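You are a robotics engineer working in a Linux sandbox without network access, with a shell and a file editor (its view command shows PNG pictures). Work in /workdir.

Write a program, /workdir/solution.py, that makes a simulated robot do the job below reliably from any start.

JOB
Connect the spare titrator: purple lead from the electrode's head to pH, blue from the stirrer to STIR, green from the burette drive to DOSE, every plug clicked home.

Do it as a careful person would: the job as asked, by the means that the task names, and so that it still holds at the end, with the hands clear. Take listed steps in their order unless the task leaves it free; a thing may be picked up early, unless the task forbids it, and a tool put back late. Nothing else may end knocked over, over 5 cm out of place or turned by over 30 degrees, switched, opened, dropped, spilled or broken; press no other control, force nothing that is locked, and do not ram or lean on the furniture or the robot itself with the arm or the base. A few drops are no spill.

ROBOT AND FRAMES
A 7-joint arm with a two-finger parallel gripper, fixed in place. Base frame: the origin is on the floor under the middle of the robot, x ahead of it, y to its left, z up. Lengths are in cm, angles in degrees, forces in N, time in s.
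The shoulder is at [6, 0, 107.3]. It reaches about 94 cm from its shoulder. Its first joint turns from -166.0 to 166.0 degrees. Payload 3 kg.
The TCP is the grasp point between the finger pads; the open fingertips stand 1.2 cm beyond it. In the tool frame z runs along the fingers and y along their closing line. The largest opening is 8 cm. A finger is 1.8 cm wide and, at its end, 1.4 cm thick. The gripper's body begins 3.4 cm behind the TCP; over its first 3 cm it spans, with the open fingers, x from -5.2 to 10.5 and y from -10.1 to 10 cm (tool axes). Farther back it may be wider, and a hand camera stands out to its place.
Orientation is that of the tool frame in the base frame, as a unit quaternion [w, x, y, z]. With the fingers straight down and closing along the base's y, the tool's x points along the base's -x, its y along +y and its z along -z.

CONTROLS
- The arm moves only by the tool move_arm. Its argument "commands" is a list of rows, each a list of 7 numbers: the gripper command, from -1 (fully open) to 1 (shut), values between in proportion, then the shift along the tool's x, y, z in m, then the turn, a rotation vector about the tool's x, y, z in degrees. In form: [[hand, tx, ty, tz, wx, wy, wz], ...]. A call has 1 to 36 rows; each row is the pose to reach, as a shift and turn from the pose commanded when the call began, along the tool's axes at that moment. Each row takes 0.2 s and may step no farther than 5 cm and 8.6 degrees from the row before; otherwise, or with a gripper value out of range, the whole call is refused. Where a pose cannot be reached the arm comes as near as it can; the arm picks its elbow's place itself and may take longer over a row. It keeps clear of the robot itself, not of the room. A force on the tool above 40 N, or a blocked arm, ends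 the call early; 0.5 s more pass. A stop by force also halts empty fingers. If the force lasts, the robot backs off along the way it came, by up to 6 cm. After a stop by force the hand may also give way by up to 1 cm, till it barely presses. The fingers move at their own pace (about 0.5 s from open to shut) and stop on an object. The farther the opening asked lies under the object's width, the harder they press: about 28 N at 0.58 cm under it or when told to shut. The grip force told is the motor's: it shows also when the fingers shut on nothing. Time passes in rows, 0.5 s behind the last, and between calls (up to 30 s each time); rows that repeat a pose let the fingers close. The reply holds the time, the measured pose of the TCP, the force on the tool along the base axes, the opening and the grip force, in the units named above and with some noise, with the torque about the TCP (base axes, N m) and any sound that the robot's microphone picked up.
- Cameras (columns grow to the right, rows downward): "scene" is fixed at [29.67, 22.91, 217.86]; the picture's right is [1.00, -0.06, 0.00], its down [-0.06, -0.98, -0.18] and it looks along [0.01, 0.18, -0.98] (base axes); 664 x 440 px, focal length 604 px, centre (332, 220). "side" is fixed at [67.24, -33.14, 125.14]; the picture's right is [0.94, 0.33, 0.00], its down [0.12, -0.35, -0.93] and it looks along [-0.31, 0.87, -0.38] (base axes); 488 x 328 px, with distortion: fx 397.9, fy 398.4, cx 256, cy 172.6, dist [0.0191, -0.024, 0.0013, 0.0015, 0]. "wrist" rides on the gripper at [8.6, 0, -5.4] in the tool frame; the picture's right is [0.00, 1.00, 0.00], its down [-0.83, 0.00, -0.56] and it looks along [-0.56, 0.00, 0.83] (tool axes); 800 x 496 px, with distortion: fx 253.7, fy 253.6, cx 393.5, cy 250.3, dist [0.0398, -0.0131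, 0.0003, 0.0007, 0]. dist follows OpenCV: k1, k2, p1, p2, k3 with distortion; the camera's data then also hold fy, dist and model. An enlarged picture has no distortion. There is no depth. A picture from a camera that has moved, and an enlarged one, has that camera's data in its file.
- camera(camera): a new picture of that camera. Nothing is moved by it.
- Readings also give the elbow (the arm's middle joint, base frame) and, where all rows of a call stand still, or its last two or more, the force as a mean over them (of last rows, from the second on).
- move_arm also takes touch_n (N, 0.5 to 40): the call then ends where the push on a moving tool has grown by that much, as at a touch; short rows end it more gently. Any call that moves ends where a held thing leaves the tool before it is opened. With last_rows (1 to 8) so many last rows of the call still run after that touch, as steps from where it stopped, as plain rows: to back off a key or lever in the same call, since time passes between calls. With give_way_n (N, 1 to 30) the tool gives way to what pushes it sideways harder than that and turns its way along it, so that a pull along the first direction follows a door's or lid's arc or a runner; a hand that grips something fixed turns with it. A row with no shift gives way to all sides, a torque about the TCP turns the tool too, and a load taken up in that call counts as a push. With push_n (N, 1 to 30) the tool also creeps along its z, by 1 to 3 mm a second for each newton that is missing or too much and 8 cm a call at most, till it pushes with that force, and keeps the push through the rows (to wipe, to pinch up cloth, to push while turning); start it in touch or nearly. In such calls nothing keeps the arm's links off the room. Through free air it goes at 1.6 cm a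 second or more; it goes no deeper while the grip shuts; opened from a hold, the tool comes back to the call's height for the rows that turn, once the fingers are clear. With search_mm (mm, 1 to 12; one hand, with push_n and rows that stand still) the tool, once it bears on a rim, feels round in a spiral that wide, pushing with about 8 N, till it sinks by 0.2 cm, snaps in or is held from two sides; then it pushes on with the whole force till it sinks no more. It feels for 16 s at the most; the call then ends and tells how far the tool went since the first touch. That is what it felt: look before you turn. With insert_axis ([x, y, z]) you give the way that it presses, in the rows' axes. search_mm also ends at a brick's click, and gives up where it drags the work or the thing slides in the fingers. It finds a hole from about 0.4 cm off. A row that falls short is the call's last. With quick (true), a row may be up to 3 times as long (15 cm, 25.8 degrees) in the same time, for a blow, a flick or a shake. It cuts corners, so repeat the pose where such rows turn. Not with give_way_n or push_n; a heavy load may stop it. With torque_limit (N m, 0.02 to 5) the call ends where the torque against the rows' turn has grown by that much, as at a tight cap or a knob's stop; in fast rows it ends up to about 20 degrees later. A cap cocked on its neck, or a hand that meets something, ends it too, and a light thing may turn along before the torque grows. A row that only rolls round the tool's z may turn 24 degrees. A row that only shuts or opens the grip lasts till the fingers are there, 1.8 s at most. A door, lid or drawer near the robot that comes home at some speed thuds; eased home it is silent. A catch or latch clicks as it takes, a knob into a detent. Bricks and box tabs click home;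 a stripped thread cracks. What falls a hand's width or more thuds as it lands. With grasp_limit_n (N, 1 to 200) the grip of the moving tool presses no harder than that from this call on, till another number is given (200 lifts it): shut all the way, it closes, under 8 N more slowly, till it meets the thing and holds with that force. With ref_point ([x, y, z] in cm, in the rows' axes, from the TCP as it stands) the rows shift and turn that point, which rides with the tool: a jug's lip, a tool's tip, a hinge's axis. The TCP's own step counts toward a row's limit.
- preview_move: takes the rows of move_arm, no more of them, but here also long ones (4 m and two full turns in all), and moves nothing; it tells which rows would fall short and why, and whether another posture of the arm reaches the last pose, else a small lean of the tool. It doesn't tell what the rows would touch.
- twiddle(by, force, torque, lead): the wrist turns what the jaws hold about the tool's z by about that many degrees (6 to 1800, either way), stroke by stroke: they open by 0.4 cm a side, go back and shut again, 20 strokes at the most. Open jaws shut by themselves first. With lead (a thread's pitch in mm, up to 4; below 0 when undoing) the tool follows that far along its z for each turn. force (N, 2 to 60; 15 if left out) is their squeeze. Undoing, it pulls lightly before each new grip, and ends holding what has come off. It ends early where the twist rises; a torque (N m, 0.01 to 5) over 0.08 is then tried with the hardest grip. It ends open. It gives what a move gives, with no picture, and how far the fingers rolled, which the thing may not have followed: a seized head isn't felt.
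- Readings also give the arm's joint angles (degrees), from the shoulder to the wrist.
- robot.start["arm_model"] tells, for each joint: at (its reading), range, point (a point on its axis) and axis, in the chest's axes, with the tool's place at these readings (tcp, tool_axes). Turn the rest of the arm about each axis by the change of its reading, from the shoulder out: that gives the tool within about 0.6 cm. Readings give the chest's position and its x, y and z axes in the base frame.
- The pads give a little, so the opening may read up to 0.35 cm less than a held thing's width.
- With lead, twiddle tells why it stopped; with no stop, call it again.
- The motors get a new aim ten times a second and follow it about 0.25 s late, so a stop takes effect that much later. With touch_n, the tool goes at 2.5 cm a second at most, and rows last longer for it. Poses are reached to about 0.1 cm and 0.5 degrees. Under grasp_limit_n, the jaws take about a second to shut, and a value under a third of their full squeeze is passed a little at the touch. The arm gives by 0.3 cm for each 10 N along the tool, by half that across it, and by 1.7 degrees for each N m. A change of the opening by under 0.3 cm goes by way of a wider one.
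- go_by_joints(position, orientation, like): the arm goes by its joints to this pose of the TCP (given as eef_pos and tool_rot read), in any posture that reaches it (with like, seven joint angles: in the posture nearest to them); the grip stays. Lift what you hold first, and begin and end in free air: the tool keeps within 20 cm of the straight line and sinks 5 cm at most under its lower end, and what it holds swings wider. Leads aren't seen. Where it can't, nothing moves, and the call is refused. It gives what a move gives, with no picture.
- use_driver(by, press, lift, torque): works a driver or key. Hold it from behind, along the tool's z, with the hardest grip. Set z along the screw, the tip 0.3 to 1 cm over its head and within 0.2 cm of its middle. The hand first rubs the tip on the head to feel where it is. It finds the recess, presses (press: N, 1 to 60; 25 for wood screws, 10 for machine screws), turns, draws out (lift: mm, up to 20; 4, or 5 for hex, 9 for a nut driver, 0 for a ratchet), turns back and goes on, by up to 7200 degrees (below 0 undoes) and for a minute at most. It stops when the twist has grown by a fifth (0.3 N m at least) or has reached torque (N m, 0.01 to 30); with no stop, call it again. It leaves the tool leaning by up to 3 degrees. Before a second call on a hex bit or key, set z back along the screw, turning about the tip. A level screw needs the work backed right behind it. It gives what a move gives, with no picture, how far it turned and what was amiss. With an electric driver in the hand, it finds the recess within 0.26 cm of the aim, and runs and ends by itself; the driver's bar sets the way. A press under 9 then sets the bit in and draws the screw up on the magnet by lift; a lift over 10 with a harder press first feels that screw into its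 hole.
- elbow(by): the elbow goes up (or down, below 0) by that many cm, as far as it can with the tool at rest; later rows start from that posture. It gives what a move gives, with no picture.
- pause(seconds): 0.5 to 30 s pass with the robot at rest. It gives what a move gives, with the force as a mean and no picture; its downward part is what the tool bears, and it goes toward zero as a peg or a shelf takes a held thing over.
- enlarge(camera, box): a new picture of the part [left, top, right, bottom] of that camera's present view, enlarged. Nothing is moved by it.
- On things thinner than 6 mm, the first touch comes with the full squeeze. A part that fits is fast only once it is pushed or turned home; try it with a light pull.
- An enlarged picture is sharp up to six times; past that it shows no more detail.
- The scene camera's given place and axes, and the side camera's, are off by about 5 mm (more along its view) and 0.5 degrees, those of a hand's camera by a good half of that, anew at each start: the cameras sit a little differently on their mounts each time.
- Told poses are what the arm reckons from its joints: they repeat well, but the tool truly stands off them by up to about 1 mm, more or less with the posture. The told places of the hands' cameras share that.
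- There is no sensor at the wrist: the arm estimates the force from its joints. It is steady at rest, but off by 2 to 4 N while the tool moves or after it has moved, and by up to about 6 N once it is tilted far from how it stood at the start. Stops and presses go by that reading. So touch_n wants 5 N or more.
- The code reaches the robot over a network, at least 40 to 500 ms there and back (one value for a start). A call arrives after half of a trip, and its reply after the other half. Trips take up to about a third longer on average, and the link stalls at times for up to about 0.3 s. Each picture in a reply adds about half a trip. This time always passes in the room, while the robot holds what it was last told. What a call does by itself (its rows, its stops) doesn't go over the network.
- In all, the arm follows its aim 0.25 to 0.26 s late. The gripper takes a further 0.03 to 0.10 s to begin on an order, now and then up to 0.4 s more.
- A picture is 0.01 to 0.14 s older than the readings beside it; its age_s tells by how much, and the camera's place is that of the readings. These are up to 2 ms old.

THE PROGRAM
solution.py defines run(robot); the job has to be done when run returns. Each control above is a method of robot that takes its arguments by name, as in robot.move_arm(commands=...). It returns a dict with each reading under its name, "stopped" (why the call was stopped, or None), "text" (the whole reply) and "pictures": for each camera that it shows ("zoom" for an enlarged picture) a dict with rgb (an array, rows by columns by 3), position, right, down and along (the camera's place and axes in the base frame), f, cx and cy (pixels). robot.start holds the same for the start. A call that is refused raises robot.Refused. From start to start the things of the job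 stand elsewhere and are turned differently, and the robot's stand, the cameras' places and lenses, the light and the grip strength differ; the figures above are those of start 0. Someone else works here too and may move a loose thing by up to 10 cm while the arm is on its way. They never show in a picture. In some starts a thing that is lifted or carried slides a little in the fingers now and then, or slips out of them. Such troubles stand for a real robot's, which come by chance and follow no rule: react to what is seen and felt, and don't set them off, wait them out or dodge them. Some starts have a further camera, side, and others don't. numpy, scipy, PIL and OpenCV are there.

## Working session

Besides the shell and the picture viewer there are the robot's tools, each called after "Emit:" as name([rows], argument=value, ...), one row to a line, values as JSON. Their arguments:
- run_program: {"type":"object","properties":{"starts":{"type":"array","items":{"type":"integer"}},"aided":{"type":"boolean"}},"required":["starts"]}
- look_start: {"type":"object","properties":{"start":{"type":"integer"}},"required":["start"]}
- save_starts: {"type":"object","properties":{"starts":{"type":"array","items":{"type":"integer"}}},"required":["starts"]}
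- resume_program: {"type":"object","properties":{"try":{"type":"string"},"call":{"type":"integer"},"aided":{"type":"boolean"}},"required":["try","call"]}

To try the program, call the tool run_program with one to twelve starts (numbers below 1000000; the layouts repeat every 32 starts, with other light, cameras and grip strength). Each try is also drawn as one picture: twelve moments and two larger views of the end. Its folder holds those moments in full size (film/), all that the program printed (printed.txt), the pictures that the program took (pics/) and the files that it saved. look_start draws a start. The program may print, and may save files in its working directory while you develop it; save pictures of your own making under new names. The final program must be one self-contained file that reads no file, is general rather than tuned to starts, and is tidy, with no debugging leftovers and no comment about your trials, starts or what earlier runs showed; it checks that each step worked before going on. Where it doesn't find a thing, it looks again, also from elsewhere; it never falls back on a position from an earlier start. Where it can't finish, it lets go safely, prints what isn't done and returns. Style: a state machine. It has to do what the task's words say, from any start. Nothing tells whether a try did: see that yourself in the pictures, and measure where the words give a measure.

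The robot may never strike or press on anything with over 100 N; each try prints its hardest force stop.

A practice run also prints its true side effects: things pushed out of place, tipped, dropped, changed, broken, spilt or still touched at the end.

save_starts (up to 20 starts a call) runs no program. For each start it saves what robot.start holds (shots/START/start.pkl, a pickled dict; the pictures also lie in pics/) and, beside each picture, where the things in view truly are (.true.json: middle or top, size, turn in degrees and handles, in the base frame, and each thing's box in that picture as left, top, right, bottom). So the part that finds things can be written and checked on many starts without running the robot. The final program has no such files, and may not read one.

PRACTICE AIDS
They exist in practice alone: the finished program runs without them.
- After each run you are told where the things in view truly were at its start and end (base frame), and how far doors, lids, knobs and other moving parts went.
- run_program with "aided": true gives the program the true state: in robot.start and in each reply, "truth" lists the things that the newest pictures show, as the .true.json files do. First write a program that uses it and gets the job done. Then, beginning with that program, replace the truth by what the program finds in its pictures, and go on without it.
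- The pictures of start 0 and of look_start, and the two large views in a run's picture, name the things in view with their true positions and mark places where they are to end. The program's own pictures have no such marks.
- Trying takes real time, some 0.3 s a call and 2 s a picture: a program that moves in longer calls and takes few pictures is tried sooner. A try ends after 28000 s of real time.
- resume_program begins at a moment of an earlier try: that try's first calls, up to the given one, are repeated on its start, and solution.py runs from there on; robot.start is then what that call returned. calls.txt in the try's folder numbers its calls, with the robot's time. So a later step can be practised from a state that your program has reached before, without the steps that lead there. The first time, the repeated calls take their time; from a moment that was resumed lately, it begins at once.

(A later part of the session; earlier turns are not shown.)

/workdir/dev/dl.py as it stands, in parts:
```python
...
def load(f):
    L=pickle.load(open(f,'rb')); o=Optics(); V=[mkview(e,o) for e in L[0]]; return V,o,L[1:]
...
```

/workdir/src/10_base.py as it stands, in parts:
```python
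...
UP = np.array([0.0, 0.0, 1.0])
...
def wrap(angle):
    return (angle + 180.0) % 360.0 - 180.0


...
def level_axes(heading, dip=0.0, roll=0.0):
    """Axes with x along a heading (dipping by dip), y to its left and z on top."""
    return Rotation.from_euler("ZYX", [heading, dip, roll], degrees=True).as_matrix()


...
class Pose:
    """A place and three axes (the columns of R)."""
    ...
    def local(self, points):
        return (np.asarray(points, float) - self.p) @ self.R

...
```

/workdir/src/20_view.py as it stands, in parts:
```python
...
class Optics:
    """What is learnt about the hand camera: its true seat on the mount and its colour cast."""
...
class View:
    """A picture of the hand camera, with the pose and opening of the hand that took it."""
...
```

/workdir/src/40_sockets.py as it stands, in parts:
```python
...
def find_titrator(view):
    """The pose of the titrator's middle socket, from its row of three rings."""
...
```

```bash
cd /workdir; cat dev/trace.py dev/dl.py dev/show.py dev/rakes.py dev/t_rake.py dev/mk.sh dev/ed.py
```

```text
# ======== development harness
import re,pickle,sys,types,time as _time
LOG=[]; CALLS=[0]; STATE=['']; JOB=[None]
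View.__getstate__=lambda s:{k:v for k,v in s.__dict__.items() if k not in('rgb','dark','hsv','masks','tints')}
Arm.__getstate__=lambda s:{k:v for k,v in s.__dict__.items() if k not in('robot',)}
Chart.__getstate__=lambda s:{'frame':s.frame}
Chart.__setstate__=lambda s,d:s.__init__(d['frame'])
def B(p):
    b=JOB[0].bench; q=b.frame.local(p.p); return 'u%.2f v%.2f z%.2f h%.0f'%(q[1],-q[0],q[2],b.heading(p))
class Spy:
    def __init__(s,r): s.r=r; s.start=r.start; s.Refused=r.Refused
    def __getattr__(s,n):
        def f(**k):
            CALLS[0]+=1
            r=getattr(s.r,n)(**k)
            if 'eef_pos' in r and JOB[0].bench and n not in('camera','enlarge'):
                w,x,y,z=r['tool_rot']; t=Pose(r['eef_pos'],Rotation.from_quat([x,y,z,w]).as_matrix())
                print('   #%d t%.0f'%(CALLS[0],r['clock']),n[:4],len(k.get('commands',[])),B(t),'F',(np.array(r['ft_force'])@JOB[0].bench.frame.R).round(0).astype(int).tolist(),'w',r['grip_width'],np.round(r['joint angles']).astype(int).tolist(),r.get('heard',''),(r['stopped'] or '')[:(400 if 'limit' in (r['stopped'] or '') else 60)],r.get('the tool went since the first touch',''),file=FULL)
                if r['stopped'] and 'push_n' not in k: NOTES.append('#%d %s'%(CALLS[0],'touch' if 'as was asked' in r['stopped'] else re.sub(r'in row \d+: |the force on the tool passed its | \(the read.*','',r['stopped'][8:80])))
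                if any('out of reach' in x for x in r): NOTES.append('#%d short'%CALLS[0])
                if n=='go_by_joints': NOTES.append('JOINTS')
                if 'push_n' in k: NOTES.append('feel')
                if r.get('heard'): NOTES.append(str(r['heard']))
            return r
        return f
NOTES=[]
def _keep(f):
    def g(s,*a):
        v=f(s,*a); LOG.append((f'{STATE[0]}#{CALLS[0]}',v.raw,v.told.p,v.told.R,v.focal,v.centre,v.dist,v.tool.p,v.tool.R,v.opening)); return v
    return g
Arm.look=_keep(Arm.look); Arm.zoom=_keep(Arm.zoom)
def _tell(name,fmt):
    f=globals()[name]
    def g(*a):
        r=f(*a)
        try: t=fmt(r,*a)
        except Exception as e: t=repr(e)
        if t: print('    ',name,t,file=FULL)
        return r
    globals()[name]=g
def _rel(a,b):
    d=a.inverse()*b; return '%s %s'%(d.p.round(2).tolist(),rotation_vector(d.R).round(1).tolist())
_tell('fit_lying_plug',lambda r,v,c,g:'' if v[0].dist.any() else f'{B(r[0])} dip {np.degrees(-r[0].R[2,0]):.1f} seen {r[1]:.2f}')
_tell('fit_held_plug',lambda r,v,c,g:_rel(g,r) if r else 'NONE')
_tell('refit_socket',lambda r,v,s:_rel(s.pose,r) if r is not s.pose else 'KEPT')
_tell('fit_seated_plug',lambda r,v,c,s:c+' '+(_rel(s,r) if r else 'NONE'))
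_tell('plan_rake',lambda r,b,v,p,*a:f'plug {B(p)} -> '+(f'op {r[0]} {B(r[1])} => {B(r[2])}' if r else 'NONE'))
def run(robot):
    global FULL
    _m=types.ModuleType(__name__); _m.__dict__.update(globals()); sys.modules[__name__]=_m
    FULL=open('trace.txt','w'); spy=Spy(robot); line=[]
    if RESUME:
        f,n=RESUME; job,name=pickle.load(open(f'/workdir/runs/{f}/states.pkl','rb'))[n]; job=pickle.loads(job); job.arm.robot=spy; job.arm.note(robot.start); state=getattr(job,name); CALLS[0]=int(n)
    else: job=Job(spy); state=job.search
    JOB[0]=job; states={}; t0=_time.process_time()
    try:
        while state and len(line)<MAXSTEPS and not STOP(job,state.__name__):
            n=STATE[0]=state.__name__
            if n in('choose','locate','carry','inspect','grasp','rake','check','aim') and CALLS[0] not in states: states[CALLS[0]]=(pickle.dumps(job),n)
            print(f'{n} @{CALLS[0]}',job.socket.name if job.socket else '',B(job.plug) if n in('grasp','rake') else '',file=FULL); FULL.flush()
            c=CALLS[0]; state=state()
            line.append((n[:3] if n!='choose' else '\n'+job.socket.name[-4:] if state==job.locate else '')+(f'@{c}' if n in('rake','put_down','regrip') or (n=='choose' and state==job.locate) else '')+('('+';'.join(NOTES)+')' if NOTES else '')); NOTES.clear()
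    finally:
        t=re.sub(r' +',' ',' '.join(line).replace('\n','| ')); t=re.sub(r'ins\((#\d+ touch;)?snap\)','INS',t).replace('loc gra car aim INS rel che','OK').replace('ins che che che che che che ins fin','END').replace('sea sur','').replace('loc rak','rak'); print(t,end=' '); print('cpu %.0f'%(_time.process_time()-t0),'plugged',[int(s.plugged) for s in job.bench.sockets] if job.bench else None)
        states[CALLS[0]]=(pickle.dumps(job),state.__name__ if state else 'finish')
        FULL.close(); pickle.dump((LOG,),open('log.pkl','wb')); pickle.dump(states,open('states.pkl','wb'))
RESUME=None; MAXSTEPS=120; STOP=lambda job,n:False
import glob,pickle,sys,types,json,time
exec(''.join(open(f).read() for f in sorted(glob.glob('/workdir/src/[1-8]*.py'))))
Chart.__setstate__=lambda s,d:s.__init__(d['frame'])
_m=types.ModuleType('<run_path>'); _m.__dict__.update(globals()); sys.modules['<run_path>']=_m
def mkview(e,o):
    v=View.__new__(View); v.tag,v.raw,p,R,v.focal,v.centre,v.dist,tp,tR,v.opening=e[:10]
    v.told=Pose(p,R); v.tool=Pose(tp,tR); v.optics=o; v.size=np.array(v.raw.shape[1::-1]); return v
def load(f):
    L=pickle.load(open(f,'rb')); o=Optics(); V=[mkview(e,o) for e in L[0]]; return V,o,L[1:]
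def loadrun(d,call=None):
    d=glob.glob(f'/workdir/runs/{d}*')[0]
    S=pickle.load(open(d+'/states.pkl','rb')); job=pickle.loads(S[call or max(S)][0])
    return job,[mkview(e,job.arm.optics) for e in pickle.load(open(d+'/log.pkl','rb'))[0]]
def dots(im,px,c=(0,0,255),k=1,r=1):
    for u in np.atleast_2d(px):
        if abs(u).max()<5000: cv2.circle(im,tuple(np.round(((u+.5)*k-.5)*8).astype(int).tolist()),r*8,c,-1,cv2.LINE_AA,3)
def bgr(v,k=1): return cv2.resize(np.ascontiguousarray(v.raw[:,:,::-1]),None,fx=k,fy=k,interpolation=cv2.INTER_CUBIC)
def sheet(ims,cols,f='view/a.png'):
    H=max(i.shape[0] for i in ims);W=max(i.shape[1] for i in ims)
    ims=[np.pad(i,((0,H-i.shape[0]),(0,W-i.shape[1]),(0,0))) for i in ims]
    while len(ims)%cols: ims.append(np.zeros_like(ims[0]))
    cv2.imwrite(f,np.vstack([np.hstack(ims[i:i+cols]) for i in range(0,len(ims),cols)]))
exec(open('dev/dl.py').read())
V,o,T=load(sys.argv[1]+'/log.pkl'); cols=int(sys.argv[2]); k=float(sys.argv[3]); ims=[]
print(' '.join(f'{i}:{v.tag}' for i,v in enumerate(V)))
for a in sys.argv[4:]:
    for i,v in enumerate(V):
        if a==v.tag or a==str(i) or (':' in a and int(a.split(':')[0])<=i<int(a.split(':')[1])):
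            im=cv2.resize(bgr(v)[::-1,::-1],None,fx=k,fy=k,interpolation=cv2.INTER_AREA if k<1 else cv2.INTER_CUBIC); cv2.putText(im,f'{i} {v.tag}',(4,16),0,0.55,(0,0,255),2); ims.append(im)
if ims: sheet(ims,cols)
import re,sys,glob
for a in sys.argv[1:]:
  for f in sorted(glob.glob(f'/workdir/runs/{a}*/trace.txt')):
    L=open(f).read().split('\n')
    for i,l in enumerate(L):
        if l.startswith('rake'):
            plan=L[i+1].split('plug')[-1]; name=l.split(' u')[0][5:]
            nxt=[x for x in L[i+2:i+14] if x.startswith('grasp') or 'plan_rake' in x]
            st=[x.split('stopped')[1][:45] for x in L[i+2:i+7] if 'stopped' in x]
            print(f.split('/')[3],name,re.sub(r'z\d\.\d\d ','',plan),'|',' / '.join(re.sub(r'z\d\.\d\d ','',re.search(r' u-?\d.*?h-?\d+',x).group(0)) for x in nxt[:2]),st or '')
exec(open('dev/dl.py').read())
# usage: t_rake.py run:call ...   (state 'rake' or 'locate' at that call)
ims=[]
for arg in sys.argv[1:]:
    r,c,*col=arg.split(':'); c=int(c); d=glob.glob(f'runs/{r}*')[0]; S=pickle.load(open(d+'/states.pkl','rb')); L=pickle.load(open(d+'/log.pkl','rb'))[0]
    job=pickle.loads(S[max(k for k in S if k<=c)][0]); b=job.bench
    v=[mkview(e,job.arm.optics) for e in L if e[0].startswith('locate') and int(e[0].split('#')[1])<=c][-1]
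    P={n:b.find_plugs(v,n) for n in HUES}; im=bgr(v,1.3)
    def B(p): q=b.frame.local(p.p); return 'u%.1f v%.1f h%.0f'%(q[1],-q[0],b.heading(p))
    for colour in col or [job.socket.colour]:
      sock=[s for s in b.sockets if s.colour==colour and not s.upright][0]
      for p in P[colour]:
        others=[o for f in P.values() for o in f if o is not p]; t=time.time()
        lead=b.trace_lead(v,colour,p); dots(im,v.project(b.frame(np.c_[lead,np.full(len(lead),.2)])),(0,255,255),1.3)
        if plan_grasp(b,b.chart.grown(b.heights(others),0.3),p,sock): print(arg,B(p),'grasp'); continue
        s=plan_rake(b,v,p,sock,others,[])
        print(arg,B(p),'len',len(lead)/2,s and f'op {s[0]} {B(s[1])} lean {np.degrees(np.arccos(-s[1].R[2,2])):.0f} => {B(s[2])}','%.1fs'%(time.time()-t))
        if s:
            for side in(-1,1):
                dots(im,v.project(np.array([q([0.6,side*(s[0]/2+.7),1.2]) for q in [s[1]]+between(s[1],s[2],14)])),(0,0,255),1.3,2)
    ims.append(np.ascontiguousarray(im[::-1,::-1][250:620,150:900]))
sheet([cv2.resize(i,None,fx=.66,fy=.66,interpolation=cv2.INTER_AREA) for i in ims],3)
#!/bin/bash
# usage: mk.sh ['extra python']
cd /workdir; cat src/[1-8]*.py dev/trace.py > solution.py; echo "$1" >> solution.py; python3 -m py_compile solution.py && date
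def edit(p,*pairs):
    s=open(p).read()
    for a,b in pairs:
        assert s.count(a)==1,(p,a,s.count(a)); s=s.replace(a,b)
    open(p,'w').write(s)
def cut(p,a,b,new):
    s=open(p).read(); i=s.index(a); j=s.index(b,i) if b else len(s); open(p,'w').write(s[:i]+new+s[j:])
```

```bash
cd /workdir; ls runs/021_start4; python3 dev/rakes.py 021
```

```text
calls.txt
film
film.png
log.pkl
pics
printed.txt
solution.py
states.pkl
trace.txt
021_start1 @17 pH  u-30.47 v7.85 h-85 -> op 0.0 u-23.50 v7.35 h0 => u-23.50 v10.35 h0 |  u-30.26 v8.51 h-65 
021_start1 @65 the stirrer  u33.42 v4.69 h86 -> op 0.0 u25.43 v3.97 h0 => u25.43 v10.97 h0 |  u33.49 v10.47 h83 
021_start1 @92 STIR  u-11.22 v7.87 h-65 -> op 0.0 u-3.91 v9.61 h0 => u-3.91 v12.61 h0 |  u-11.00 v9.31 h-53 
021_start10 @17 pH  u-29.73 v5.67 h-89 -> op 0.0 u-19.74 v4.42 h0 => u-19.74 v10.42 h0 |  u-29.67 v8.47 h-79 /  u-29.67 v8.47 h-79 
021_start10 @24 pH  u-29.67 v8.47 h-79 -> op 0.0 u-21.80 v8.71 h0 => u-21.80 v13.71 h0 |  u-29.90 v12.46 h-85 /  u-29.90 v12.46 h-85 
021_start10 @31 pH  u-29.90 v12.46 h-85 -> op 0.0 u-21.93 v11.68 h0 => u-21.93 v15.68 h0 |  u-30.32 v14.81 h-87 /  u-30.32 v14.81 h-87 
021_start10 @38 pH  u-30.32 v14.81 h-87 -> op 7.6 u-13.16 v10.92 h0 => u-13.16 v15.92 h0 |  u-30.27 v14.86 h-80 /  u-30.27 v14.64 h-76 
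021_start10 @55 the electrode's head  u20.14 v6.69 h74 -> op 0.0 u12.44 v7.49 h0 => u12.44 v11.49 h0 |  u20.12 v9.04 h66 
021_start10 @172 pH  u-7.77 v7.60 h-112 -> op 3.0 u-0.07 v4.40 h0 => u-0.07 v14.40 h0 |  u-6.25 v14.33 h-130 
021_start10 @187 pH  u-6.25 v14.33 h-130 -> op 0.0 u-1.18 v6.52 h0 => u-1.18 v14.52 h0 |  u-5.78 v16.40 h-114 [' in row 7: the force on the tool passed its l']
021_start10 @252 STIR  u0.76 v0.68 h-66 -> op 0.0 u7.84 v4.58 h0 => u7.84 v14.58 h0 |  u6.38 v4.43 h3 
021_start11 @17 pH  u-29.58 v6.53 h-94 -> op 0.0 u-21.61 v4.59 h0 => u-21.61 v10.59 h0 |  u-29.44 v10.29 h-89 /  u-29.44 v10.29 h-89 
021_start11 @24 pH  u-29.44 v10.29 h-89 -> op 0.0 u-21.45 v9.02 h0 => u-21.45 v13.02 h0 |  u-29.50 v12.97 h-90 
021_start11 @50 pH  u-29.47 v12.96 h-91 -> op 0.0 u-17.61 v10.25 h0 => u-17.61 v14.25 h0 |  u-29.87 v13.41 h-84 
021_start11 @76 the electrode's head  u18.91 v7.64 h102 -> op 0.0 u11.04 v5.27 h0 => u11.04 v9.27 h0 |  u18.64 v8.96 h100 /  u18.64 v8.96 h100 
021_start11 @83 the electrode's head  u18.64 v8.96 h100 -> op 3.0 u9.52 v6.80 h0 => u9.52 v10.80 h0 |  u18.66 v10.65 h99 /  u18.66 v10.65 h99 
021_start11 @90 the electrode's head  u18.66 v10.65 h99 -> op 0.0 u10.73 v8.58 h0 => u10.73 v12.58 h0 |  u18.41 v12.63 h106 /  u18.41 v12.63 h106 
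021_start11 @97 the electrode's head  u18.41 v12.63 h106 -> op 0.0 u12.61 v9.85 h0 => u12.61 v13.85 h0 |  u18.33 v15.59 h113 
021_start11 @147 the stirrer  u30.00 v0.53 h43 -> op 0.0 u24.52 v3.97 h0 => u24.52 v7.97 h0 |  u30.22 v1.78 h31 /  u30.22 v1.78 h31 
021_start11 @154 the stirrer  u30.22 v1.78 h31 -> op 0.0 u25.74 v5.89 h0 => u25.74 v9.89 h0 |  u31.58 v5.23 h38 
021_start12 @36 the electrode's head  u22.94 v9.30 h103 -> op 0.0 u15.11 v6.83 h0 => u15.11 v10.83 h0 |  u23.29 v11.26 h98 /  u23.29 v11.26 h98 
021_start12 @43 the electrode's head  u23.29 v11.26 h98 -> op 3.0 u12.57 v9.21 h0 => u12.57 v12.21 h0 |  u23.50 v12.10 h98 
021_start12 @71 the stirrer  u32.91 v8.51 h101 -> op 0.0 u25.10 v5.30 h0 => u25.10 v10.30 h0 |  u33.19 v9.61 h84 /  u33.19 v9.61 h84 
021_start12 @78 the stirrer  u33.19 v9.61 h84 -> op 0.0 u25.23 v9.02 h0 => u25.23 v13.02 h0 |  u33.27 v12.72 h87 
021_start12 @104 STIR  u-10.06 v0.18 h-49 -> op 3.0 u-6.94 v3.12 h0 => u-6.94 v9.12 h0 |  u-10.04 v4.77 h-42 /  u-10.04 v4.77 h-42 [' in row 6: the force on the tool changed by a']
021_start12 @111 STIR  u-10.04 v4.77 h-42 -> op 0.0 u-4.32 v8.45 h0 => u-4.32 v11.45 h0 |  u-10.78 v7.93 h-50 
021_start13 @17 pH  u-16.49 v2.56 h-83 -> op 7.6 u-14.03 v2.23 h0 => u-14.03 v14.23 h0 |  u-16.62 v14.02 h-90 /  u-16.62 v14.02 h-90 
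021_start13 @24 pH  u-16.62 v14.02 h-90 -> op 0.0 u-2.78 v11.51 h0 => u-2.78 v15.51 h0 |  u-16.63 v13.48 h-76 /  u-16.63 v13.48 h-76 
021_start13 @31 pH  u-16.63 v13.48 h-76 -> op 3.0 u-17.86 v11.70 h0 => u-17.86 v15.70 h0 |  u-16.57 v17.37 h-103 /  u-16.68 v17.38 h-102 
021_start13 @58 the electrode's head  u34.35 v8.08 h83 -> op 0.0 u26.41 v7.97 h0 => u26.41 v11.97 h0 |  u34.55 v9.82 h65 [' in row 5: the force on the tool passed its l']
021_start13 @178 pH  u-5.85 v11.56 h-126 -> op 0.0 u-1.11 v5.53 h0 => u-1.11 v14.53 h0 |  u-5.12 v11.18 h-127 
021_start13 @189 pH  u-5.12 v11.18 h-127 -> op 0.0 u-4.32 v7.79 h0 => u-4.32 v15.79 h0 |  
021_start13 @206 pH  u-2.60 v14.39 h-142 -> op 0.0 u1.17 v6.68 h0 => u1.17 v14.68 h0 |  
021_start3 @17 pH  u-30.62 v6.74 h-80 -> op 0.0 u-22.78 v6.92 h0 => u-22.78 v10.92 h0 |  u-30.64 v11.63 h-88 
021_start3 @43 the electrode's head  u18.74 v8.58 h111 -> op 0.0 u11.20 v4.76 h0 => u11.20 v9.76 h0 |  u18.81 v9.69 h111 /  u18.81 v9.69 h111 
021_start3 @50 the electrode's head  u18.81 v9.69 h111 -> op 0.0 u13.17 v6.31 h0 => u13.17 v10.31 h0 |  u18.91 v10.20 h112 /  u18.91 v10.20 h112 
021_start3 @57 the electrode's head  u18.91 v10.20 h112 -> op 3.0 u10.11 v6.79 h0 => u10.11 v10.79 h0 |  u19.40 v10.46 h102 /  u19.40 v10.46 h102 [' in row 6: the force on the tool changed by a']
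021_start3 @64 the electrode's head  u19.40 v10.46 h102 -> op 7.6 u17.03 v8.05 h0 => u17.03 v12.05 h0 |  u19.48 v12.30 h106 /  u19.48 v12.30 h106 
021_start3 @71 the electrode's head  u19.48 v12.30 h106 -> op 0.0 u11.72 v9.22 h0 => u11.72 v13.22 h0 |  u19.88 v12.91 h102 
021_start3 @120 STIR  u-12.69 v4.62 h-74 -> op 0.0 u-5.19 v5.68 h0 => u-5.19 v10.68 h0 |  u-12.15 v8.16 h-63 
021_start4 @17 pH  u-28.31 v8.51 h-96 -> op 0.0 u-17.42 v5.69 h0 => u-17.42 v10.69 h0 |  u-28.43 v9.61 h-86 /  u-28.43 v9.61 h-86 
021_start4 @24 pH  u-28.43 v9.61 h-86 -> op 0.0 u-15.51 v7.85 h0 => u-15.51 v11.85 h0 |  u-28.61 v10.64 h-84 /  u-28.61 v10.64 h-84 [' in row 6: the force on the tool passed its l']
021_start4 @31 pH  u-28.61 v10.64 h-84 -> op 0.0 u-13.71 v9.40 h0 => u-13.71 v13.40 h0 |  u-28.65 v11.18 h-77 /  u-28.65 v11.18 h-77 
021_start4 @38 pH  u-28.65 v11.18 h-77 -> op 0.0 u-12.83 v11.46 h0 => u-12.83 v15.46 h0 |  u-28.27 v11.28 h-65 /  u-28.27 v11.28 h-65 
021_start4 @45 pH  u-28.27 v11.28 h-65 -> op 7.6 u-27.34 v12.62 h0 => u-27.34 v15.62 h0 |  u-29.16 v15.48 h-85 /  u-29.16 v15.48 h-85 
021_start4 @52 pH  u-29.16 v15.48 h-85 -> op 0.0 u-6.45 v11.92 h0 => u-6.45 v15.92 h0 |  u-29.37 v15.71 h-88 /  u-29.36 v15.70 h-88 
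021_start4 @69 the electrode's head  u20.14 v4.48 h67 -> op 0.0 u12.71 v5.93 h0 => u12.71 v9.93 h0 |  u20.51 v7.98 h68 
021_start4 @121 the stirrer  u33.09 v1.81 h58 -> op 0.0 u26.28 v4.28 h0 => u26.28 v10.28 h0 |  u35.05 v6.33 h58 /  u35.05 v6.33 h58 
021_start4 @128 the stirrer  u35.05 v6.33 h58 -> op 0.0 u28.01 v8.52 h0 => u28.01 v12.52 h0 |  u36.36 v11.42 h78 
021_start4 @204 pH  u-7.43 v7.74 h-113 -> op 3.0 u0.27 v4.51 h0 => u0.27 v14.51 h0 |  u-5.67 v13.66 h-134 /  u-5.67 v13.66 h-134 
021_start4 @215 pH  u-5.67 v13.66 h-134 -> op 0.0 u-1.42 v6.90 h0 => u-1.42 v14.90 h0 |  u-5.39 v15.14 h-136 
021_start4 @228 pH  u-5.39 v15.14 h-136 -> op 0.0 u-1.93 v9.06 h0 => u-1.93 v15.06 h0 |  u-5.56 v15.49 h-137 
021_start4 @243 pH  u-5.56 v15.49 h-137 -> op 3.0 u-4.34 v10.08 h0 => u-4.34 v15.08 h0 |  u-4.69 v14.94 h-134 /  u-4.69 v14.94 h-134 
021_start4 @250 pH  u-4.69 v14.94 h-134 -> op 3.0 u1.79 v8.99 h0 => u1.79 v14.99 h0 |  u-3.75 v17.92 h-118 [' in row 6: the force on the tool changed by a']
021_start4 @298 STIR  u0.18 v1.15 h-78 -> op 7.6 u6.10 v4.42 h-15 => u6.10 v11.42 h-15 |  u9.65 v4.12 h62 
021_start4 @311 STIR  u9.65 v4.12 h62 -> op 7.6 u8.95 v5.48 h0 => u8.95 v14.48 h0 |  u5.22 v14.15 h-16 /  u5.19 v14.16 h-17 
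021_start5 @17 pH  u-17.78 v4.71 h-92 -> op 0.0 u-9.79 v3.19 h0 => u-9.79 v10.19 h0 |  u-17.75 v4.71 h-81 /  u-17.75 v4.71 h-81 [' in row 4: the force on the tool passed its l']
021_start5 @24 pH  u-17.75 v4.71 h-81 -> op 3.0 u-7.61 v4.57 h0 => u-7.61 v9.57 h0 |  u-17.88 v7.83 h-77 /  u-17.88 v7.83 h-77 [' in row 5: the force on the tool changed by a']
021_start5 @31 pH  u-17.88 v7.83 h-77 -> op 0.0 u-10.02 v8.14 h0 => u-10.02 v12.14 h0 |  u-17.92 v11.65 h-82 
021_start5 @58 the electrode's head  u31.44 v4.92 h87 -> op 0.0 u23.48 v4.30 h0 => u23.48 v15.30 h0 |  u33.51 v14.85 h92 /  u33.55 v14.81 h92 [' in row 6: the force on the tool changed by a']
021_start6 @17 pH  u-28.91 v6.88 h-89 -> op 0.0 u-20.91 v5.77 h0 => u-20.91 v10.77 h0 |  u-29.11 v10.78 h-91 
021_start6 @43 the electrode's head  u21.33 v10.05 h106 -> op 0.0 u13.61 v7.02 h0 => u13.61 v11.02 h0 |  u21.63 v10.77 h96 /  u21.63 v10.77 h96 
021_start6 @50 the electrode's head  u21.63 v10.77 h96 -> op 3.0 u11.87 v9.10 h0 => u11.87 v12.10 h0 |  u21.84 v11.57 h91 
021_start7 @19 pH  u-27.74 v2.21 h-89 -> op 7.6 u-27.09 v2.77 h-15 => u-27.09 v10.77 h-15 |  u-27.72 v2.19 h-89 /  u-27.72 v2.19 h-89 [' in row 10: the force on the tool passed its ']
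021_start7 @22 pH  u-27.72 v2.19 h-89 -> op 7.6 u-17.37 v2.77 h15 => u-17.37 v10.77 h15 |  u-27.73 v2.21 h-89 /  u-27.73 v2.21 h-89 [' in row 10: the force on the tool passed its ']
021_start7 @25 pH  u-27.73 v2.21 h-89 -> op 7.6 u-27.08 v2.78 h-15 => u-27.08 v10.78 h-15 |  u-27.72 v2.19 h-89 /  u-27.72 v2.19 h-89 [' in row 10: the force on the tool passed its ']
021_start7 @28 pH  u-27.72 v2.19 h-89 -> op 7.6 u-27.06 v2.82 h-15 => u-27.06 v10.82 h-15 |  u-27.74 v2.25 h-90 /  u-27.74 v2.25 h-90 [' in row 10: the force on the tool passed its ']
021_start7 @31 pH  u-27.74 v2.25 h-90 -> op 7.6 u-27.09 v2.80 h-15 => u-27.09 v10.80 h-15 |  u-27.69 v2.23 h-89 /  u-27.69 v2.23 h-89 [' in row 10: the force on the tool passed its ']
021_start7 @34 pH  u-27.69 v2.23 h-89 -> op 0.0 u-15.74 v0.61 h0 => u-15.74 v10.61 h0 |  u-27.65 v6.71 h-70 /  u-27.65 v6.71 h-70 
021_start7 @41 pH  u-27.65 v6.71 h-70 -> op 0.0 u-20.09 v7.96 h0 => u-20.09 v11.96 h0 |  u-28.24 v11.44 h-86 
021_start7 @89 the stirrer  u35.16 v5.22 h97 -> op 0.0 u27.22 v2.98 h0 => u27.22 v9.98 h0 |  u35.37 v9.42 h84 /  u35.37 v9.42 h84 
021_start7 @96 the stirrer  u35.37 v9.42 h84 -> op 0.0 u27.39 v8.70 h0 => u27.39 v12.70 h0 |  u35.28 v12.11 h85 
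021_start7 @134 the stirrer  u30.29 v4.94 h48 -> op 0.0 u24.20 v8.27 h0 => u24.20 v12.27 h0 |  u30.58 v7.44 h41 
021_start7 @161 STIR  u-8.12 v1.40 h-44 -> op 0.0 u-1.72 v5.74 h0 => u-1.72 v8.74 h0 |  u-7.84 v2.76 h-33 /  u-7.84 v2.76 h-33 
021_start7 @168 STIR  u-7.84 v2.76 h-33 -> op 3.0 u-6.02 v6.74 h0 => u-6.02 v9.74 h0 |  u-8.89 v4.57 h-35 
021_start8 @37 the electrode's head  u28.64 v9.52 h95 -> op 0.0 u20.67 v7.90 h0 => u20.67 v11.90 h0 |  u28.82 v10.26 h78 
021_start8 @67 the stirrer  u34.67 v0.63 h86 -> op 7.6 u17.44 v2.94 h15 => u17.44 v15.94 h15 |  u33.27 v0.52 h63 [' in row 6: the force on the tool passed its l']
021_start8 @77 the stirrer  u33.27 v0.52 h63 -> op 0.0 u25.14 v2.84 h0 => u25.14 v10.84 h0 |  u34.13 v9.03 h73 /  u34.13 v9.03 h73 
021_start8 @84 the stirrer  u34.13 v9.03 h73 -> op 0.0 u26.40 v9.83 h0 => u26.40 v13.83 h0 |  u34.41 v13.15 h84 
021_start8 @111 STIR  u-9.48 v3.88 h-49 -> op 0.0 u-3.34 v7.13 h0 => u-3.34 v11.13 h0 |  u-9.63 v6.57 h-42 
```

```bash
cd /workdir; python3 dev/show.py runs/021_start4 3 0.62 locate#17 locate#24 locate#38 locate#45 locate#52 locate#59 | cut -c1-600
```

```text
0:search#2 1:survey#4 2:survey#6 3:survey#7 4:survey#9 5:survey#10 6:survey#12 7:survey#13 8:survey#14 9:survey#15 10:locate#17 11:locate#24 12:locate#31 13:locate#38 14:locate#45 15:locate#52 16:locate#59 17:locate#61 18:locate#63 19:locate#65 20:locate#67 21:locate#69 22:locate#76 23:grasp#78 24:grasp#80 25:aim#85 26:aim#86 27:check#95 28:locate#97 29:grasp#99 30:grasp#101 31:aim#106 32:aim#107 33:check#119 34:locate#121 35:locate#128 36:locate#135 37:grasp#137 38:grasp#139 39:aim#144 40:aim#145 41:check#153 42:locate#155 43:grasp#157 44:grasp#159 45:aim#164 46:aim#165 47:check#172 48:locate
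```

View /workdir/view/a.png

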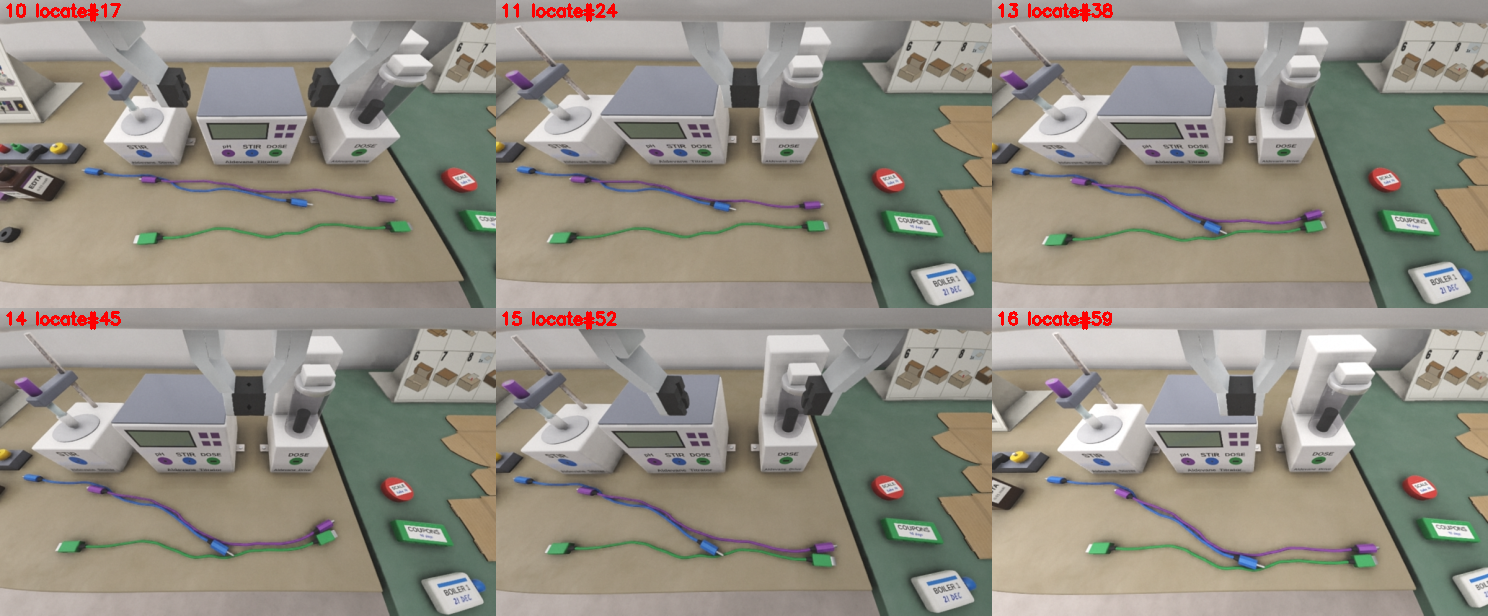

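```bash
cd /workdir; cat dev/layouts.py; python3 dev/layouts.py 2>&1 | cut -c1-220
```

```text
exec(open('dev/dl.py').read())
import json
B0=Pose([45.48,53.98,74],level_axes(45))
ref={'white flask':([62.0,7.2,74.9],-37),'green case':([67.4,13.6,74.8],-51),'square titrant bottle':([11.2,79.8,78.4],-45),'tin':([73.4,19.7,74.8],-30),'head thumb nut':([4.5,74.5,74.8],-45)}
out={}
for s in range(32):
    T={}
    for f in glob.glob(f'shots/{s}/pics/*.true.json'):
        for t in json.load(open(f))['things']: T[(t['name'],tuple(t['centre']))]=t
    B=None
    for (n,c),t in sorted(T.items(),key=lambda k:k[0][0],reverse=True):
        if n in ref and n!='head thumb nut':
            h=45+t['yaw']-ref[n][1]; h=45*round(h/45); R=level_axes(h); B=Pose(np.array(c)-R@B0.local(ref[n][0]),R); break
    if B is None: print(s,'?'); continue
    out[s]=(B.p,B.heading)
    print(s,B.p[:2].round(0),round(B.heading),' | '.join(f"{k[0][0]} {B.local(k[1])[1]:5.1f} {-B.local(k[1])[0]:4.1f} {wrap(2*(t['yaw']-B.heading))/2:3.0f}" for k,t in sorted(T.items(),key=lambda k:(-ord(k[0][0][1]),-B.local(k[0][1])[1])) if 'plug' in k[0]))
pickle.dump(out,open('dev/bench.pkl','wb'))
0 [45. 54.] 45 p  29.2 13.1   1 | p -18.8  4.2  10 | g  18.2 14.7   5 | g -26.4 10.4   5 | b  31.0  7.9   2 | b -14.1  9.5  -2
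1 ?
2 ?
3 ?
4 ?
5 ?
6 ?
7 ?
8 [42. 36.] 45 p  24.7  9.0  -4 | p -24.1 11.9  -4 | g  19.9 14.8  -4 | g -24.8 18.1  -4 | b  33.3  0.7  -4 | b -12.0  4.1  -4
9 ?
10 ?
11 [60.  1.] 0 p  20.9  3.0  -3 | p -28.0  6.4  -4 | g  22.8 17.5   3 | g -22.1 15.0   3 | b  32.8 -0.7 -16 | b -10.8 11.8 -16
12 ?
13 ?
14 ?
15 [42. 43.] 45 p  19.2  3.2  -4 | p -29.6  6.4  -4 | g  22.2 17.1  -2 | g -22.7 18.6  -2 | b  30.2 13.1   3 | b -15.1 10.4   3
16 [65.  1.] 0 p  23.3  6.4   9 | p -25.4  6.7  -3 | g  23.2 16.8   0 | g -21.7 16.6   0 | b  33.2  4.5  11 | b -12.0  4.3  -5
17 ?
18 ?
19 ?
20 ?
21 ?
22 [38. 54.] 45 p  21.1  4.4 -14 | p -27.8  8.0  -1 | g  21.6 17.8   3 | g -23.2 15.5   3 | b  32.4 11.7  15 | b -11.3 -0.0   9
23 ?
24 [42. 57.] 45 p  30.6  7.4  -2 | p -18.3  8.7  -2 | g  16.5 17.4   7 | g -28.1 12.2   7 | b  34.2 12.1   0 | b -11.2 12.3  -1
25 [28. 50.] 45 p  31.3  8.1   2 | p -17.6  6.5   2 | g  18.2 13.9  -6 | g -26.5 18.3  -6 | b  33.0  2.0   0 | b -12.4  2.1   0
26 ?
27 [70.  6.] 0 p  31.3  6.9   0 | p -17.7  6.5   0 | g  18.7 14.7  -1 | g -26.2 15.5   1 | b  29.2 19.4   8 | b -15.5 12.6   0
28 ?
29 [35. 50.] 45 p  26.2 13.8  33 | p -20.7  7.7  10 | g  20.2 18.5   4 | g -24.6 15.2   4 | b  37.0 14.2   6 | b  -7.6 10.4  -8
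30 [75. 11.] 0 p  19.5  6.6   5 | p -29.3  2.6   5 | g  20.4 16.7   2 | g -24.5 15.0   2 | b  27.5 13.0   5 | b -17.7  9.3   5
31 ?
```

```bash
cd /workdir; cat dev/t_plugs.py; ls shots/1 shots/1/pics; python3 - <<'E'
import json
t=json.load(open('shots/1/pics/000_wrist.true.json'))
print(t.keys())
for x in t['things']: print(x)
E
sed -n 1,200p src/40_sockets.py
```

```text
exec(open('dev/dl.py').read())
import json,time
for f in sorted(glob.glob('runs/01[12]*/log.pkl')):
    V,o,T=load(f); learn_optics(V[0]); t=find_titrator(V[0]); s=f.split('start')[1].split('/')[0]
    faces={'titrator':t,'stirrer':find_device(V[1:4],t,'blue'),'drive':find_device(V[1:4],t,'green')}
    faces,seen=fit_faces(V[1:],faces); bench=faces['titrator'].shifted(-5*UP); ch=Chart(bench)
    TT={(t['name'],tuple(t['centre'])):t for g in glob.glob(f'shots/{s}/pics/*.true.json') for t in json.load(open(g))['things']}
    t0=time.time(); print(s,[round(p.heading,1) for p in faces.values()])
    for c in HUES:
        r=[]
        for p in find_plugs(ch,V[1:3],c):
            m=p([(SHAPES[c].pin-4)/2,0,0]); tr=min([t for k,t in TT.items() if k[0]==c+' plug'],key=lambda t:np.linalg.norm(m-t['centre']))
            r.append(f"{bench.local(m)[:2].round(0)} e {((m-tr['centre'])@p.R).round(2)} {wrap(2*(p.heading-tr['yaw']-90))/2:.1f} h{wrap(p.heading-bench.heading):.0f} dip {np.degrees(-p.R[2,0]):.1f}")
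        print('  ',c,' | '.join(r))
print(time.time()-t0)
shots/1:
pics
start.pkl

shots/1/pics:
000_scene.json
000_scene.png
000_scene.true.json
000_side.json
000_side.png
000_side.true.json
000_wrist.json
000_wrist.png
000_wrist.true.json
dict_keys(['time_s', 'things'])
{'name': 'green lead', 'centre': [29.4, 43.1, 74.3], 'corners': [[44.3, 29.5, 74.6], [44.3, 29.5, 74.6], [14.2, 56.4, 74.6], [14.2, 56.4, 74.6]], 'top_z': 74.6, 'box': [329, 237, 438, 332]}
{'name': 'green plug', 'centre': [12.5, 57.9, 74.6], 'size': [1.7, 1.3, 4.9], 'yaw': 48.0, 'tilt': 90, 'foot_top_z': [74.0, 75.3], 'box': [437, 221, 458, 239]}
{'name': 'green plug', 'centre': [46.0, 28.0, 74.6], 'size': [1.7, 1.3, 4.9], 'yaw': -132.0, 'tilt': 90, 'foot_top_z': [74.0, 75.3], 'box': [317, 331, 330, 342]}
{'name': 'blue lead', 'centre': [27.7, 56.7, 74.3], 'corners': [[40.2, 41.1, 74.7], [13.9, 71.3, 74.7], [13.9, 71.3, 74.7], [40.2, 41.1, 74.7]], 'top_z': 74.7, 'box': [371, 236, 513, 323]}
{'name': 'blue plug', 'centre': [12.2, 73.2, 74.7], 'size': [1.4, 1.4, 5.4], 'yaw': 41.0, 'tilt': 90, 'foot_top_z': [73.9, 75.4], 'box': [511, 222, 538, 238]}
{'name': 'blue plug', 'centre': [41.2, 38.8, 74.7], 'size': [1.4, 1.4, 5.4], 'yaw': -154.0, 'tilt': 90, 'foot_top_z': [73.9, 75.4], 'box': [354, 321, 372, 329]}
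{'name': 'purple lead', 'centre': [33.4, 41.7, 74.5], 'corners': [[51.3, 29.4, 74.7], [51.3, 29.4, 74.7], [18.8, 57.3, 74.7], [18.8, 57.3, 74.7]], 'top_z': 74.7, 'box': [331, 255, 440, 349]}
{'name': 'purple plug', 'centre': [18.2, 59.5, 74.7], 'size': [1.4, 1.4, 5.0], 'yaw': 17.0, 'tilt': 90, 'foot_top_z': [73.8, 75.6], 'box': [440, 249, 463, 258]}
{'name': 'purple plug', 'centre': [53.0, 27.9, 74.7], 'size': [1.4, 1.4, 5.0], 'yaw': -129.0, 'tilt': 90, 'foot_top_z': [73.8, 75.5], 'box': [322, 347, 332, 357]}
# ---------------------------------------------------------------- sockets
# A socket's pose has its origin in the mouth and x pointing into the hole.

RING_RADIUS = 1.415
SOCKET_PITCH = 5.0
SOCKET_HEIGHT = 5.0
RING = Outline.of_circle(RING_RADIUS, 48)
# For each device: the colours of the sockets on its face, and how far left of its middle they lie.
FACES = {"titrator": {"purple": SOCKET_PITCH, "blue": 0.0, "green": -SOCKET_PITCH},
         "stirrer": {"blue": 0.0},
         "drive": {"green": 0.0}}


def discs(view, colour):
    """The middles (pixels) and areas of the elliptic patches of a colour."""
    mask = cv2.morphologyEx(view.masks[colour].astype(np.uint8), cv2.MORPH_OPEN, np.ones((2, 2), np.uint8))
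    found = []
    for contour in cv2.findContours(mask, cv2.RETR_EXTERNAL, cv2.CHAIN_APPROX_NONE)[0]:
        area = cv2.contourArea(contour)
        if area < 30 or len(contour) < 12:
            continue
        middle, (a, b), _ = cv2.fitEllipse(contour)
        if min(a, b) > 0.25 * max(a, b) and abs(area / (np.pi * a * b / 4) - 1) < 0.08:
            found.append((np.array(middle) - 0.5, area + len(contour) / 2))
    return found


def ring_misfit(view, socket, area):
    """How far a patch's area is from that of a socket's ring (as a logarithm)."""
    drawn = cv2.contourArea(view.project(socket(RING.points)).astype(np.float32))
    return abs(np.log(area / max(drawn, 1e-3)))


def find_titrator(view):
    """The pose of the titrator's middle socket, from its row of three rings."""
    eye, best, least = view.camera.p, None, 1.0
    for row in itertools.product(*(discs(view, colour) for colour in FACES["titrator"])):
        rays = view.rays([middle for middle, _ in row])
        if np.any(rays[:, 2] > -0.05):
            continue
        left, middle, right = rays / -rays[:, 2:]
        depth = 2 * SOCKET_PITCH / max(np.linalg.norm(left - right), 1e-6)
        across = left - right
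        pose = Pose(eye + depth * middle, level_axes(np.degrees(np.arctan2(-across[0], across[1]))))
        if pose.local(eye)[0] > -5 or np.linalg.norm(pose.p[:2]) > 110:
            continue
        misfit = depth * np.linalg.norm((left + right) / 2 - middle) + max(
            ring_misfit(view, pose * Pose([0, y, 0]), area)
            for y, (_, area) in zip(FACES["titrator"].values(), row))
        if misfit < least:
            best, least = pose, misfit
    return best


def find_device(views, titrator, colour):
    """The pose of the single socket of a device that stands beside the titrator."""
    best, least = None, 0.9
    for view in views:
        for middle, area in discs(view, colour):
            pose = Pose(view.on_plane([middle], titrator.p)[0], titrator.R)
            depth, side, _ = titrator.local(pose.p)
            misfit = ring_misfit(view, pose, area) + 0.15 * abs(depth)
            if abs(depth) < 7 and 13 < abs(side) < 36 and misfit < least:
                best, least = pose, misfit
    return best


def fit_faces(views, faces):
    """Fits the devices' poses and the camera's seat to the rings and pads in several views.

    Returns the poses, and for each device the number of views in which its rings were well seen.
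    """
    optics, names = views[0].optics, list(faces)
    rings = [(name, colour, Pose([0, y, 0])) for name in names for colour, y in FACES[name].items()]
    pads = [match_pads(view, 2) for view in views if view.dist.any()]
    x = np.concatenate([optics.seat] + [[*faces[name].p, faces[name].heading] for name in names])
    start = x.copy()

    def poses(x):
        return {name: Pose(v[:3], level_axes(v[3])) for name, v in zip(names, x[6:].reshape(-1, 4))}

    def misses(x):
        optics.seat, now = x[:6], poses(x)
        return np.concatenate([m.misses(now[name] * ring) / (blur * m.view.scale(now[name].p))
                               for name, ring, m in matches] + [m.misses(m.view.tool) / 0.4 for m in pads])

    for reach, blur in ((1.0, 0.3), (0.5, 0.1), (0.25, 0.04), (0.15, 0.03)):
        optics.seat, now, matches = x[:6], poses(x), []
        for view, (name, colour, ring) in itertools.product(views, rings):
            pixels = max(2.0, reach * view.scale(now[name].p))
            match = Match(view, view.tints[colour], RING, now[name] * ring, pixels, 3)
            if len(match.points) > 0.5 * match.tried:
                matches.append((name, ring, match))
        x = solve(misses, x, lambda x: np.concatenate([x[:6] / SEAT_SPREAD, (x - start)[6:] / 5]))
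    optics.seat, now = x[:6], poses(x)
    seen = {name: {id(m.view) for n, ring, m in matches if n == name
                   and m.agreement(now[name] * ring, 0.12 * m.view.scale(now[name].p)) > 0.6} for name in names}
    return now, {name: len(ids) for name, ids in seen.items()}
```

```bash
cd /workdir; cat > dev/layouts2.py <<'E'
exec(open('dev/dl.py').read())
known=pickle.load(open('dev/bench.pkl','rb'))
for s in range(32):
    T={}
    for f in glob.glob(f'shots/{s}/pics/*.true.json'):
        for t in json.load(open(f))['things']: T[(t['name'],tuple(t['centre']))]=t
    B=None
    if s in known: B=Pose(known[s][0],level_axes(known[s][1]))
    elif glob.glob(f'runs/021_start{s}'): B=pickle.loads(list(pickle.load(open(f'runs/021_start{s}/states.pkl','rb')).values())[0][0]).bench.frame
    else:
        st=pickle.load(open(f'shots/{s}/start.pkl','rb'))
        for cam in('wrist','side','scene'):
            if cam in st['pictures']:
                t=find_titrator(View(st['pictures'][cam],Pose([0,0,0]),8,Optics()))
                if t:
                    e=np.array(st['pictures'][cam]['position']); B=Pose(e+(t.p-e)*(79-e[2])/(t.p[2]-e[2])-5*UP,t.R); break
    if B is None: print(s,'?'); continue
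    print('%2d'%s,B.p[:2].round(0),round(B.heading),' | '.join(f"{k[0][0]} {B.local(k[1])[1]:5.1f} {-B.local(k[1])[0]:4.1f} {wrap(2*(t['yaw']-B.heading))/2:3.0f}" for k,t in sorted(T.items(),key=lambda k:(-ord(k[0][0][1]),-B.local(k[0][1])[1])) if 'plug' in k[0]))
E
python3 dev/layouts2.py | grep -v -E '^ ?(0|8|11|15|16|22|24|25|27|29|30) '
```

```text
 1 [38. 54.] 45 p  18.2 10.3 -28 | p -28.7  8.1   6 | g  21.1 15.5   3 | g -23.7 12.9   3 | b  32.1  4.9  -4 | b -12.7  8.7 -19
 2 [46. 54.] 45 p  22.5  8.3  -5 | p -26.2 12.8  -6 | g  21.6 17.6  -1 | g -23.3 18.4  -1 | b  26.0  3.3  -9 | b -14.8 20.0 -45
 3 [53. 54.] 45 p  19.8  5.2  -1 | p -28.7  7.0  10 | g  24.0 17.9   3 | g -20.8 15.6   3 | b  27.9 10.2   9 | b -16.8  2.6  13
 4 [46. 47.] 45 p  22.2  3.9  -5 | p -26.6  8.3  -5 | g  18.4 15.1   2 | g -26.5 13.5   2 | b  35.4  1.7 -10 | b  -9.4  9.1 -10
 5 [42. 43.] 45 p  32.7  3.4  -2 | p -16.3  4.6  -2 | g  15.3 15.5   2 | g -29.5 13.9   2 | b  28.8 12.1  -8 | b -16.2 18.3  -8
 6 [52. 54.] 45 p  21.6  8.1   1 | p -27.3  6.9   1 | g  22.8 15.8   1 | g -22.1 15.3   1 | b  34.6 12.9   5 | b -10.6  9.0   5
 7 [53. 54.] 45 p  19.8 12.4  39 | p -26.1  2.3   1 | g  18.1 17.7   2 | g -26.8 16.5   2 | b  33.8  5.2   7 | b -10.9  0.7   8
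 9 [49. 50.] 45 p  21.2  6.2  -1 | p -27.2 11.7   2 | g  28.2  4.3   0 | g -16.6  1.8   2 | b  18.6 13.5   9 | b -25.7  3.0  12
10 [65. 11.] 0 p  20.8  7.2   2 | p -28.1  5.8   2 | g  15.3 17.6   5 | g -29.4 14.0   5 | b  30.6 10.3   0 | b -14.8 10.0   0
12 [49. 50.] 45 p  19.7  7.5  -5 | p -29.1 11.7  -5 | g  15.0 14.7  -2 | g -29.9 16.4  -2 | b  31.7  8.4  11 | b -12.7 -0.5  11
13 [49. 50.] 45 p  33.8  8.5   7 | p -14.7  2.8   7 | g  20.3 16.8   4 | g -24.4 13.4   4 | b  32.8 17.7   9 | b -12.0 10.5   9
14 [61. 11.] 0 p  26.6 14.5  15 | p -21.2  4.3  12 | g  16.8 18.3  16 | g -27.5 17.9  -6 | b  33.4 11.7   9 | b -11.5 14.1   2
17 [39. 54.] 45 p  22.5  2.6  -6 | p -25.6  6.0   3 | g  20.5 16.8   5 | g -24.3 13.0   5 | b  34.0  5.0   3 | b -11.0  2.6   2
18 ?
19 [39. 54.] 45 p  32.1 12.7  -0 | p -15.5  5.0   4 | g  19.3 18.2  -0 | g -25.5 18.1  -0 | b  31.8  4.2  -6 | b -13.1 11.1  -3
20 ?
21 [49. 43.] 45 p  28.2 16.2  14 | p -19.1  3.8  14 | g  19.8 18.0   6 | g -24.9 13.0   6 | b  35.1  1.9 -10 | b  -9.6  9.2  -9
23 [49. 57.] 45 p  24.6  6.1   3 | p -24.3  3.4   3 | g  16.0 16.7   6 | g -28.6 11.8   6 | b  32.4  8.5  -1 | b -13.0  9.3  -1
26 [55. 11.] 0 p  34.2  1.5  -8 | p -14.3  8.2  -8 | g  18.2 16.5   3 | g -26.6 14.3   3 | b  32.8  6.2  -8 | b -12.2 12.2  -8
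28 [70. 16.] 0 p  19.8  8.3  -0 | p -29.1  9.9  -2 | g  22.8 16.8   2 | g -22.1 15.1   2 | b  33.2 14.4   8 | b  -9.4  1.6  40
31 [71.  1.] 0 p  25.6 10.1   4 | p -23.2  6.8   4 | g  18.8 16.7   5 | g -25.8 11.2   7 | b  30.3 14.3   2 | b -15.1 13.3  -4
```

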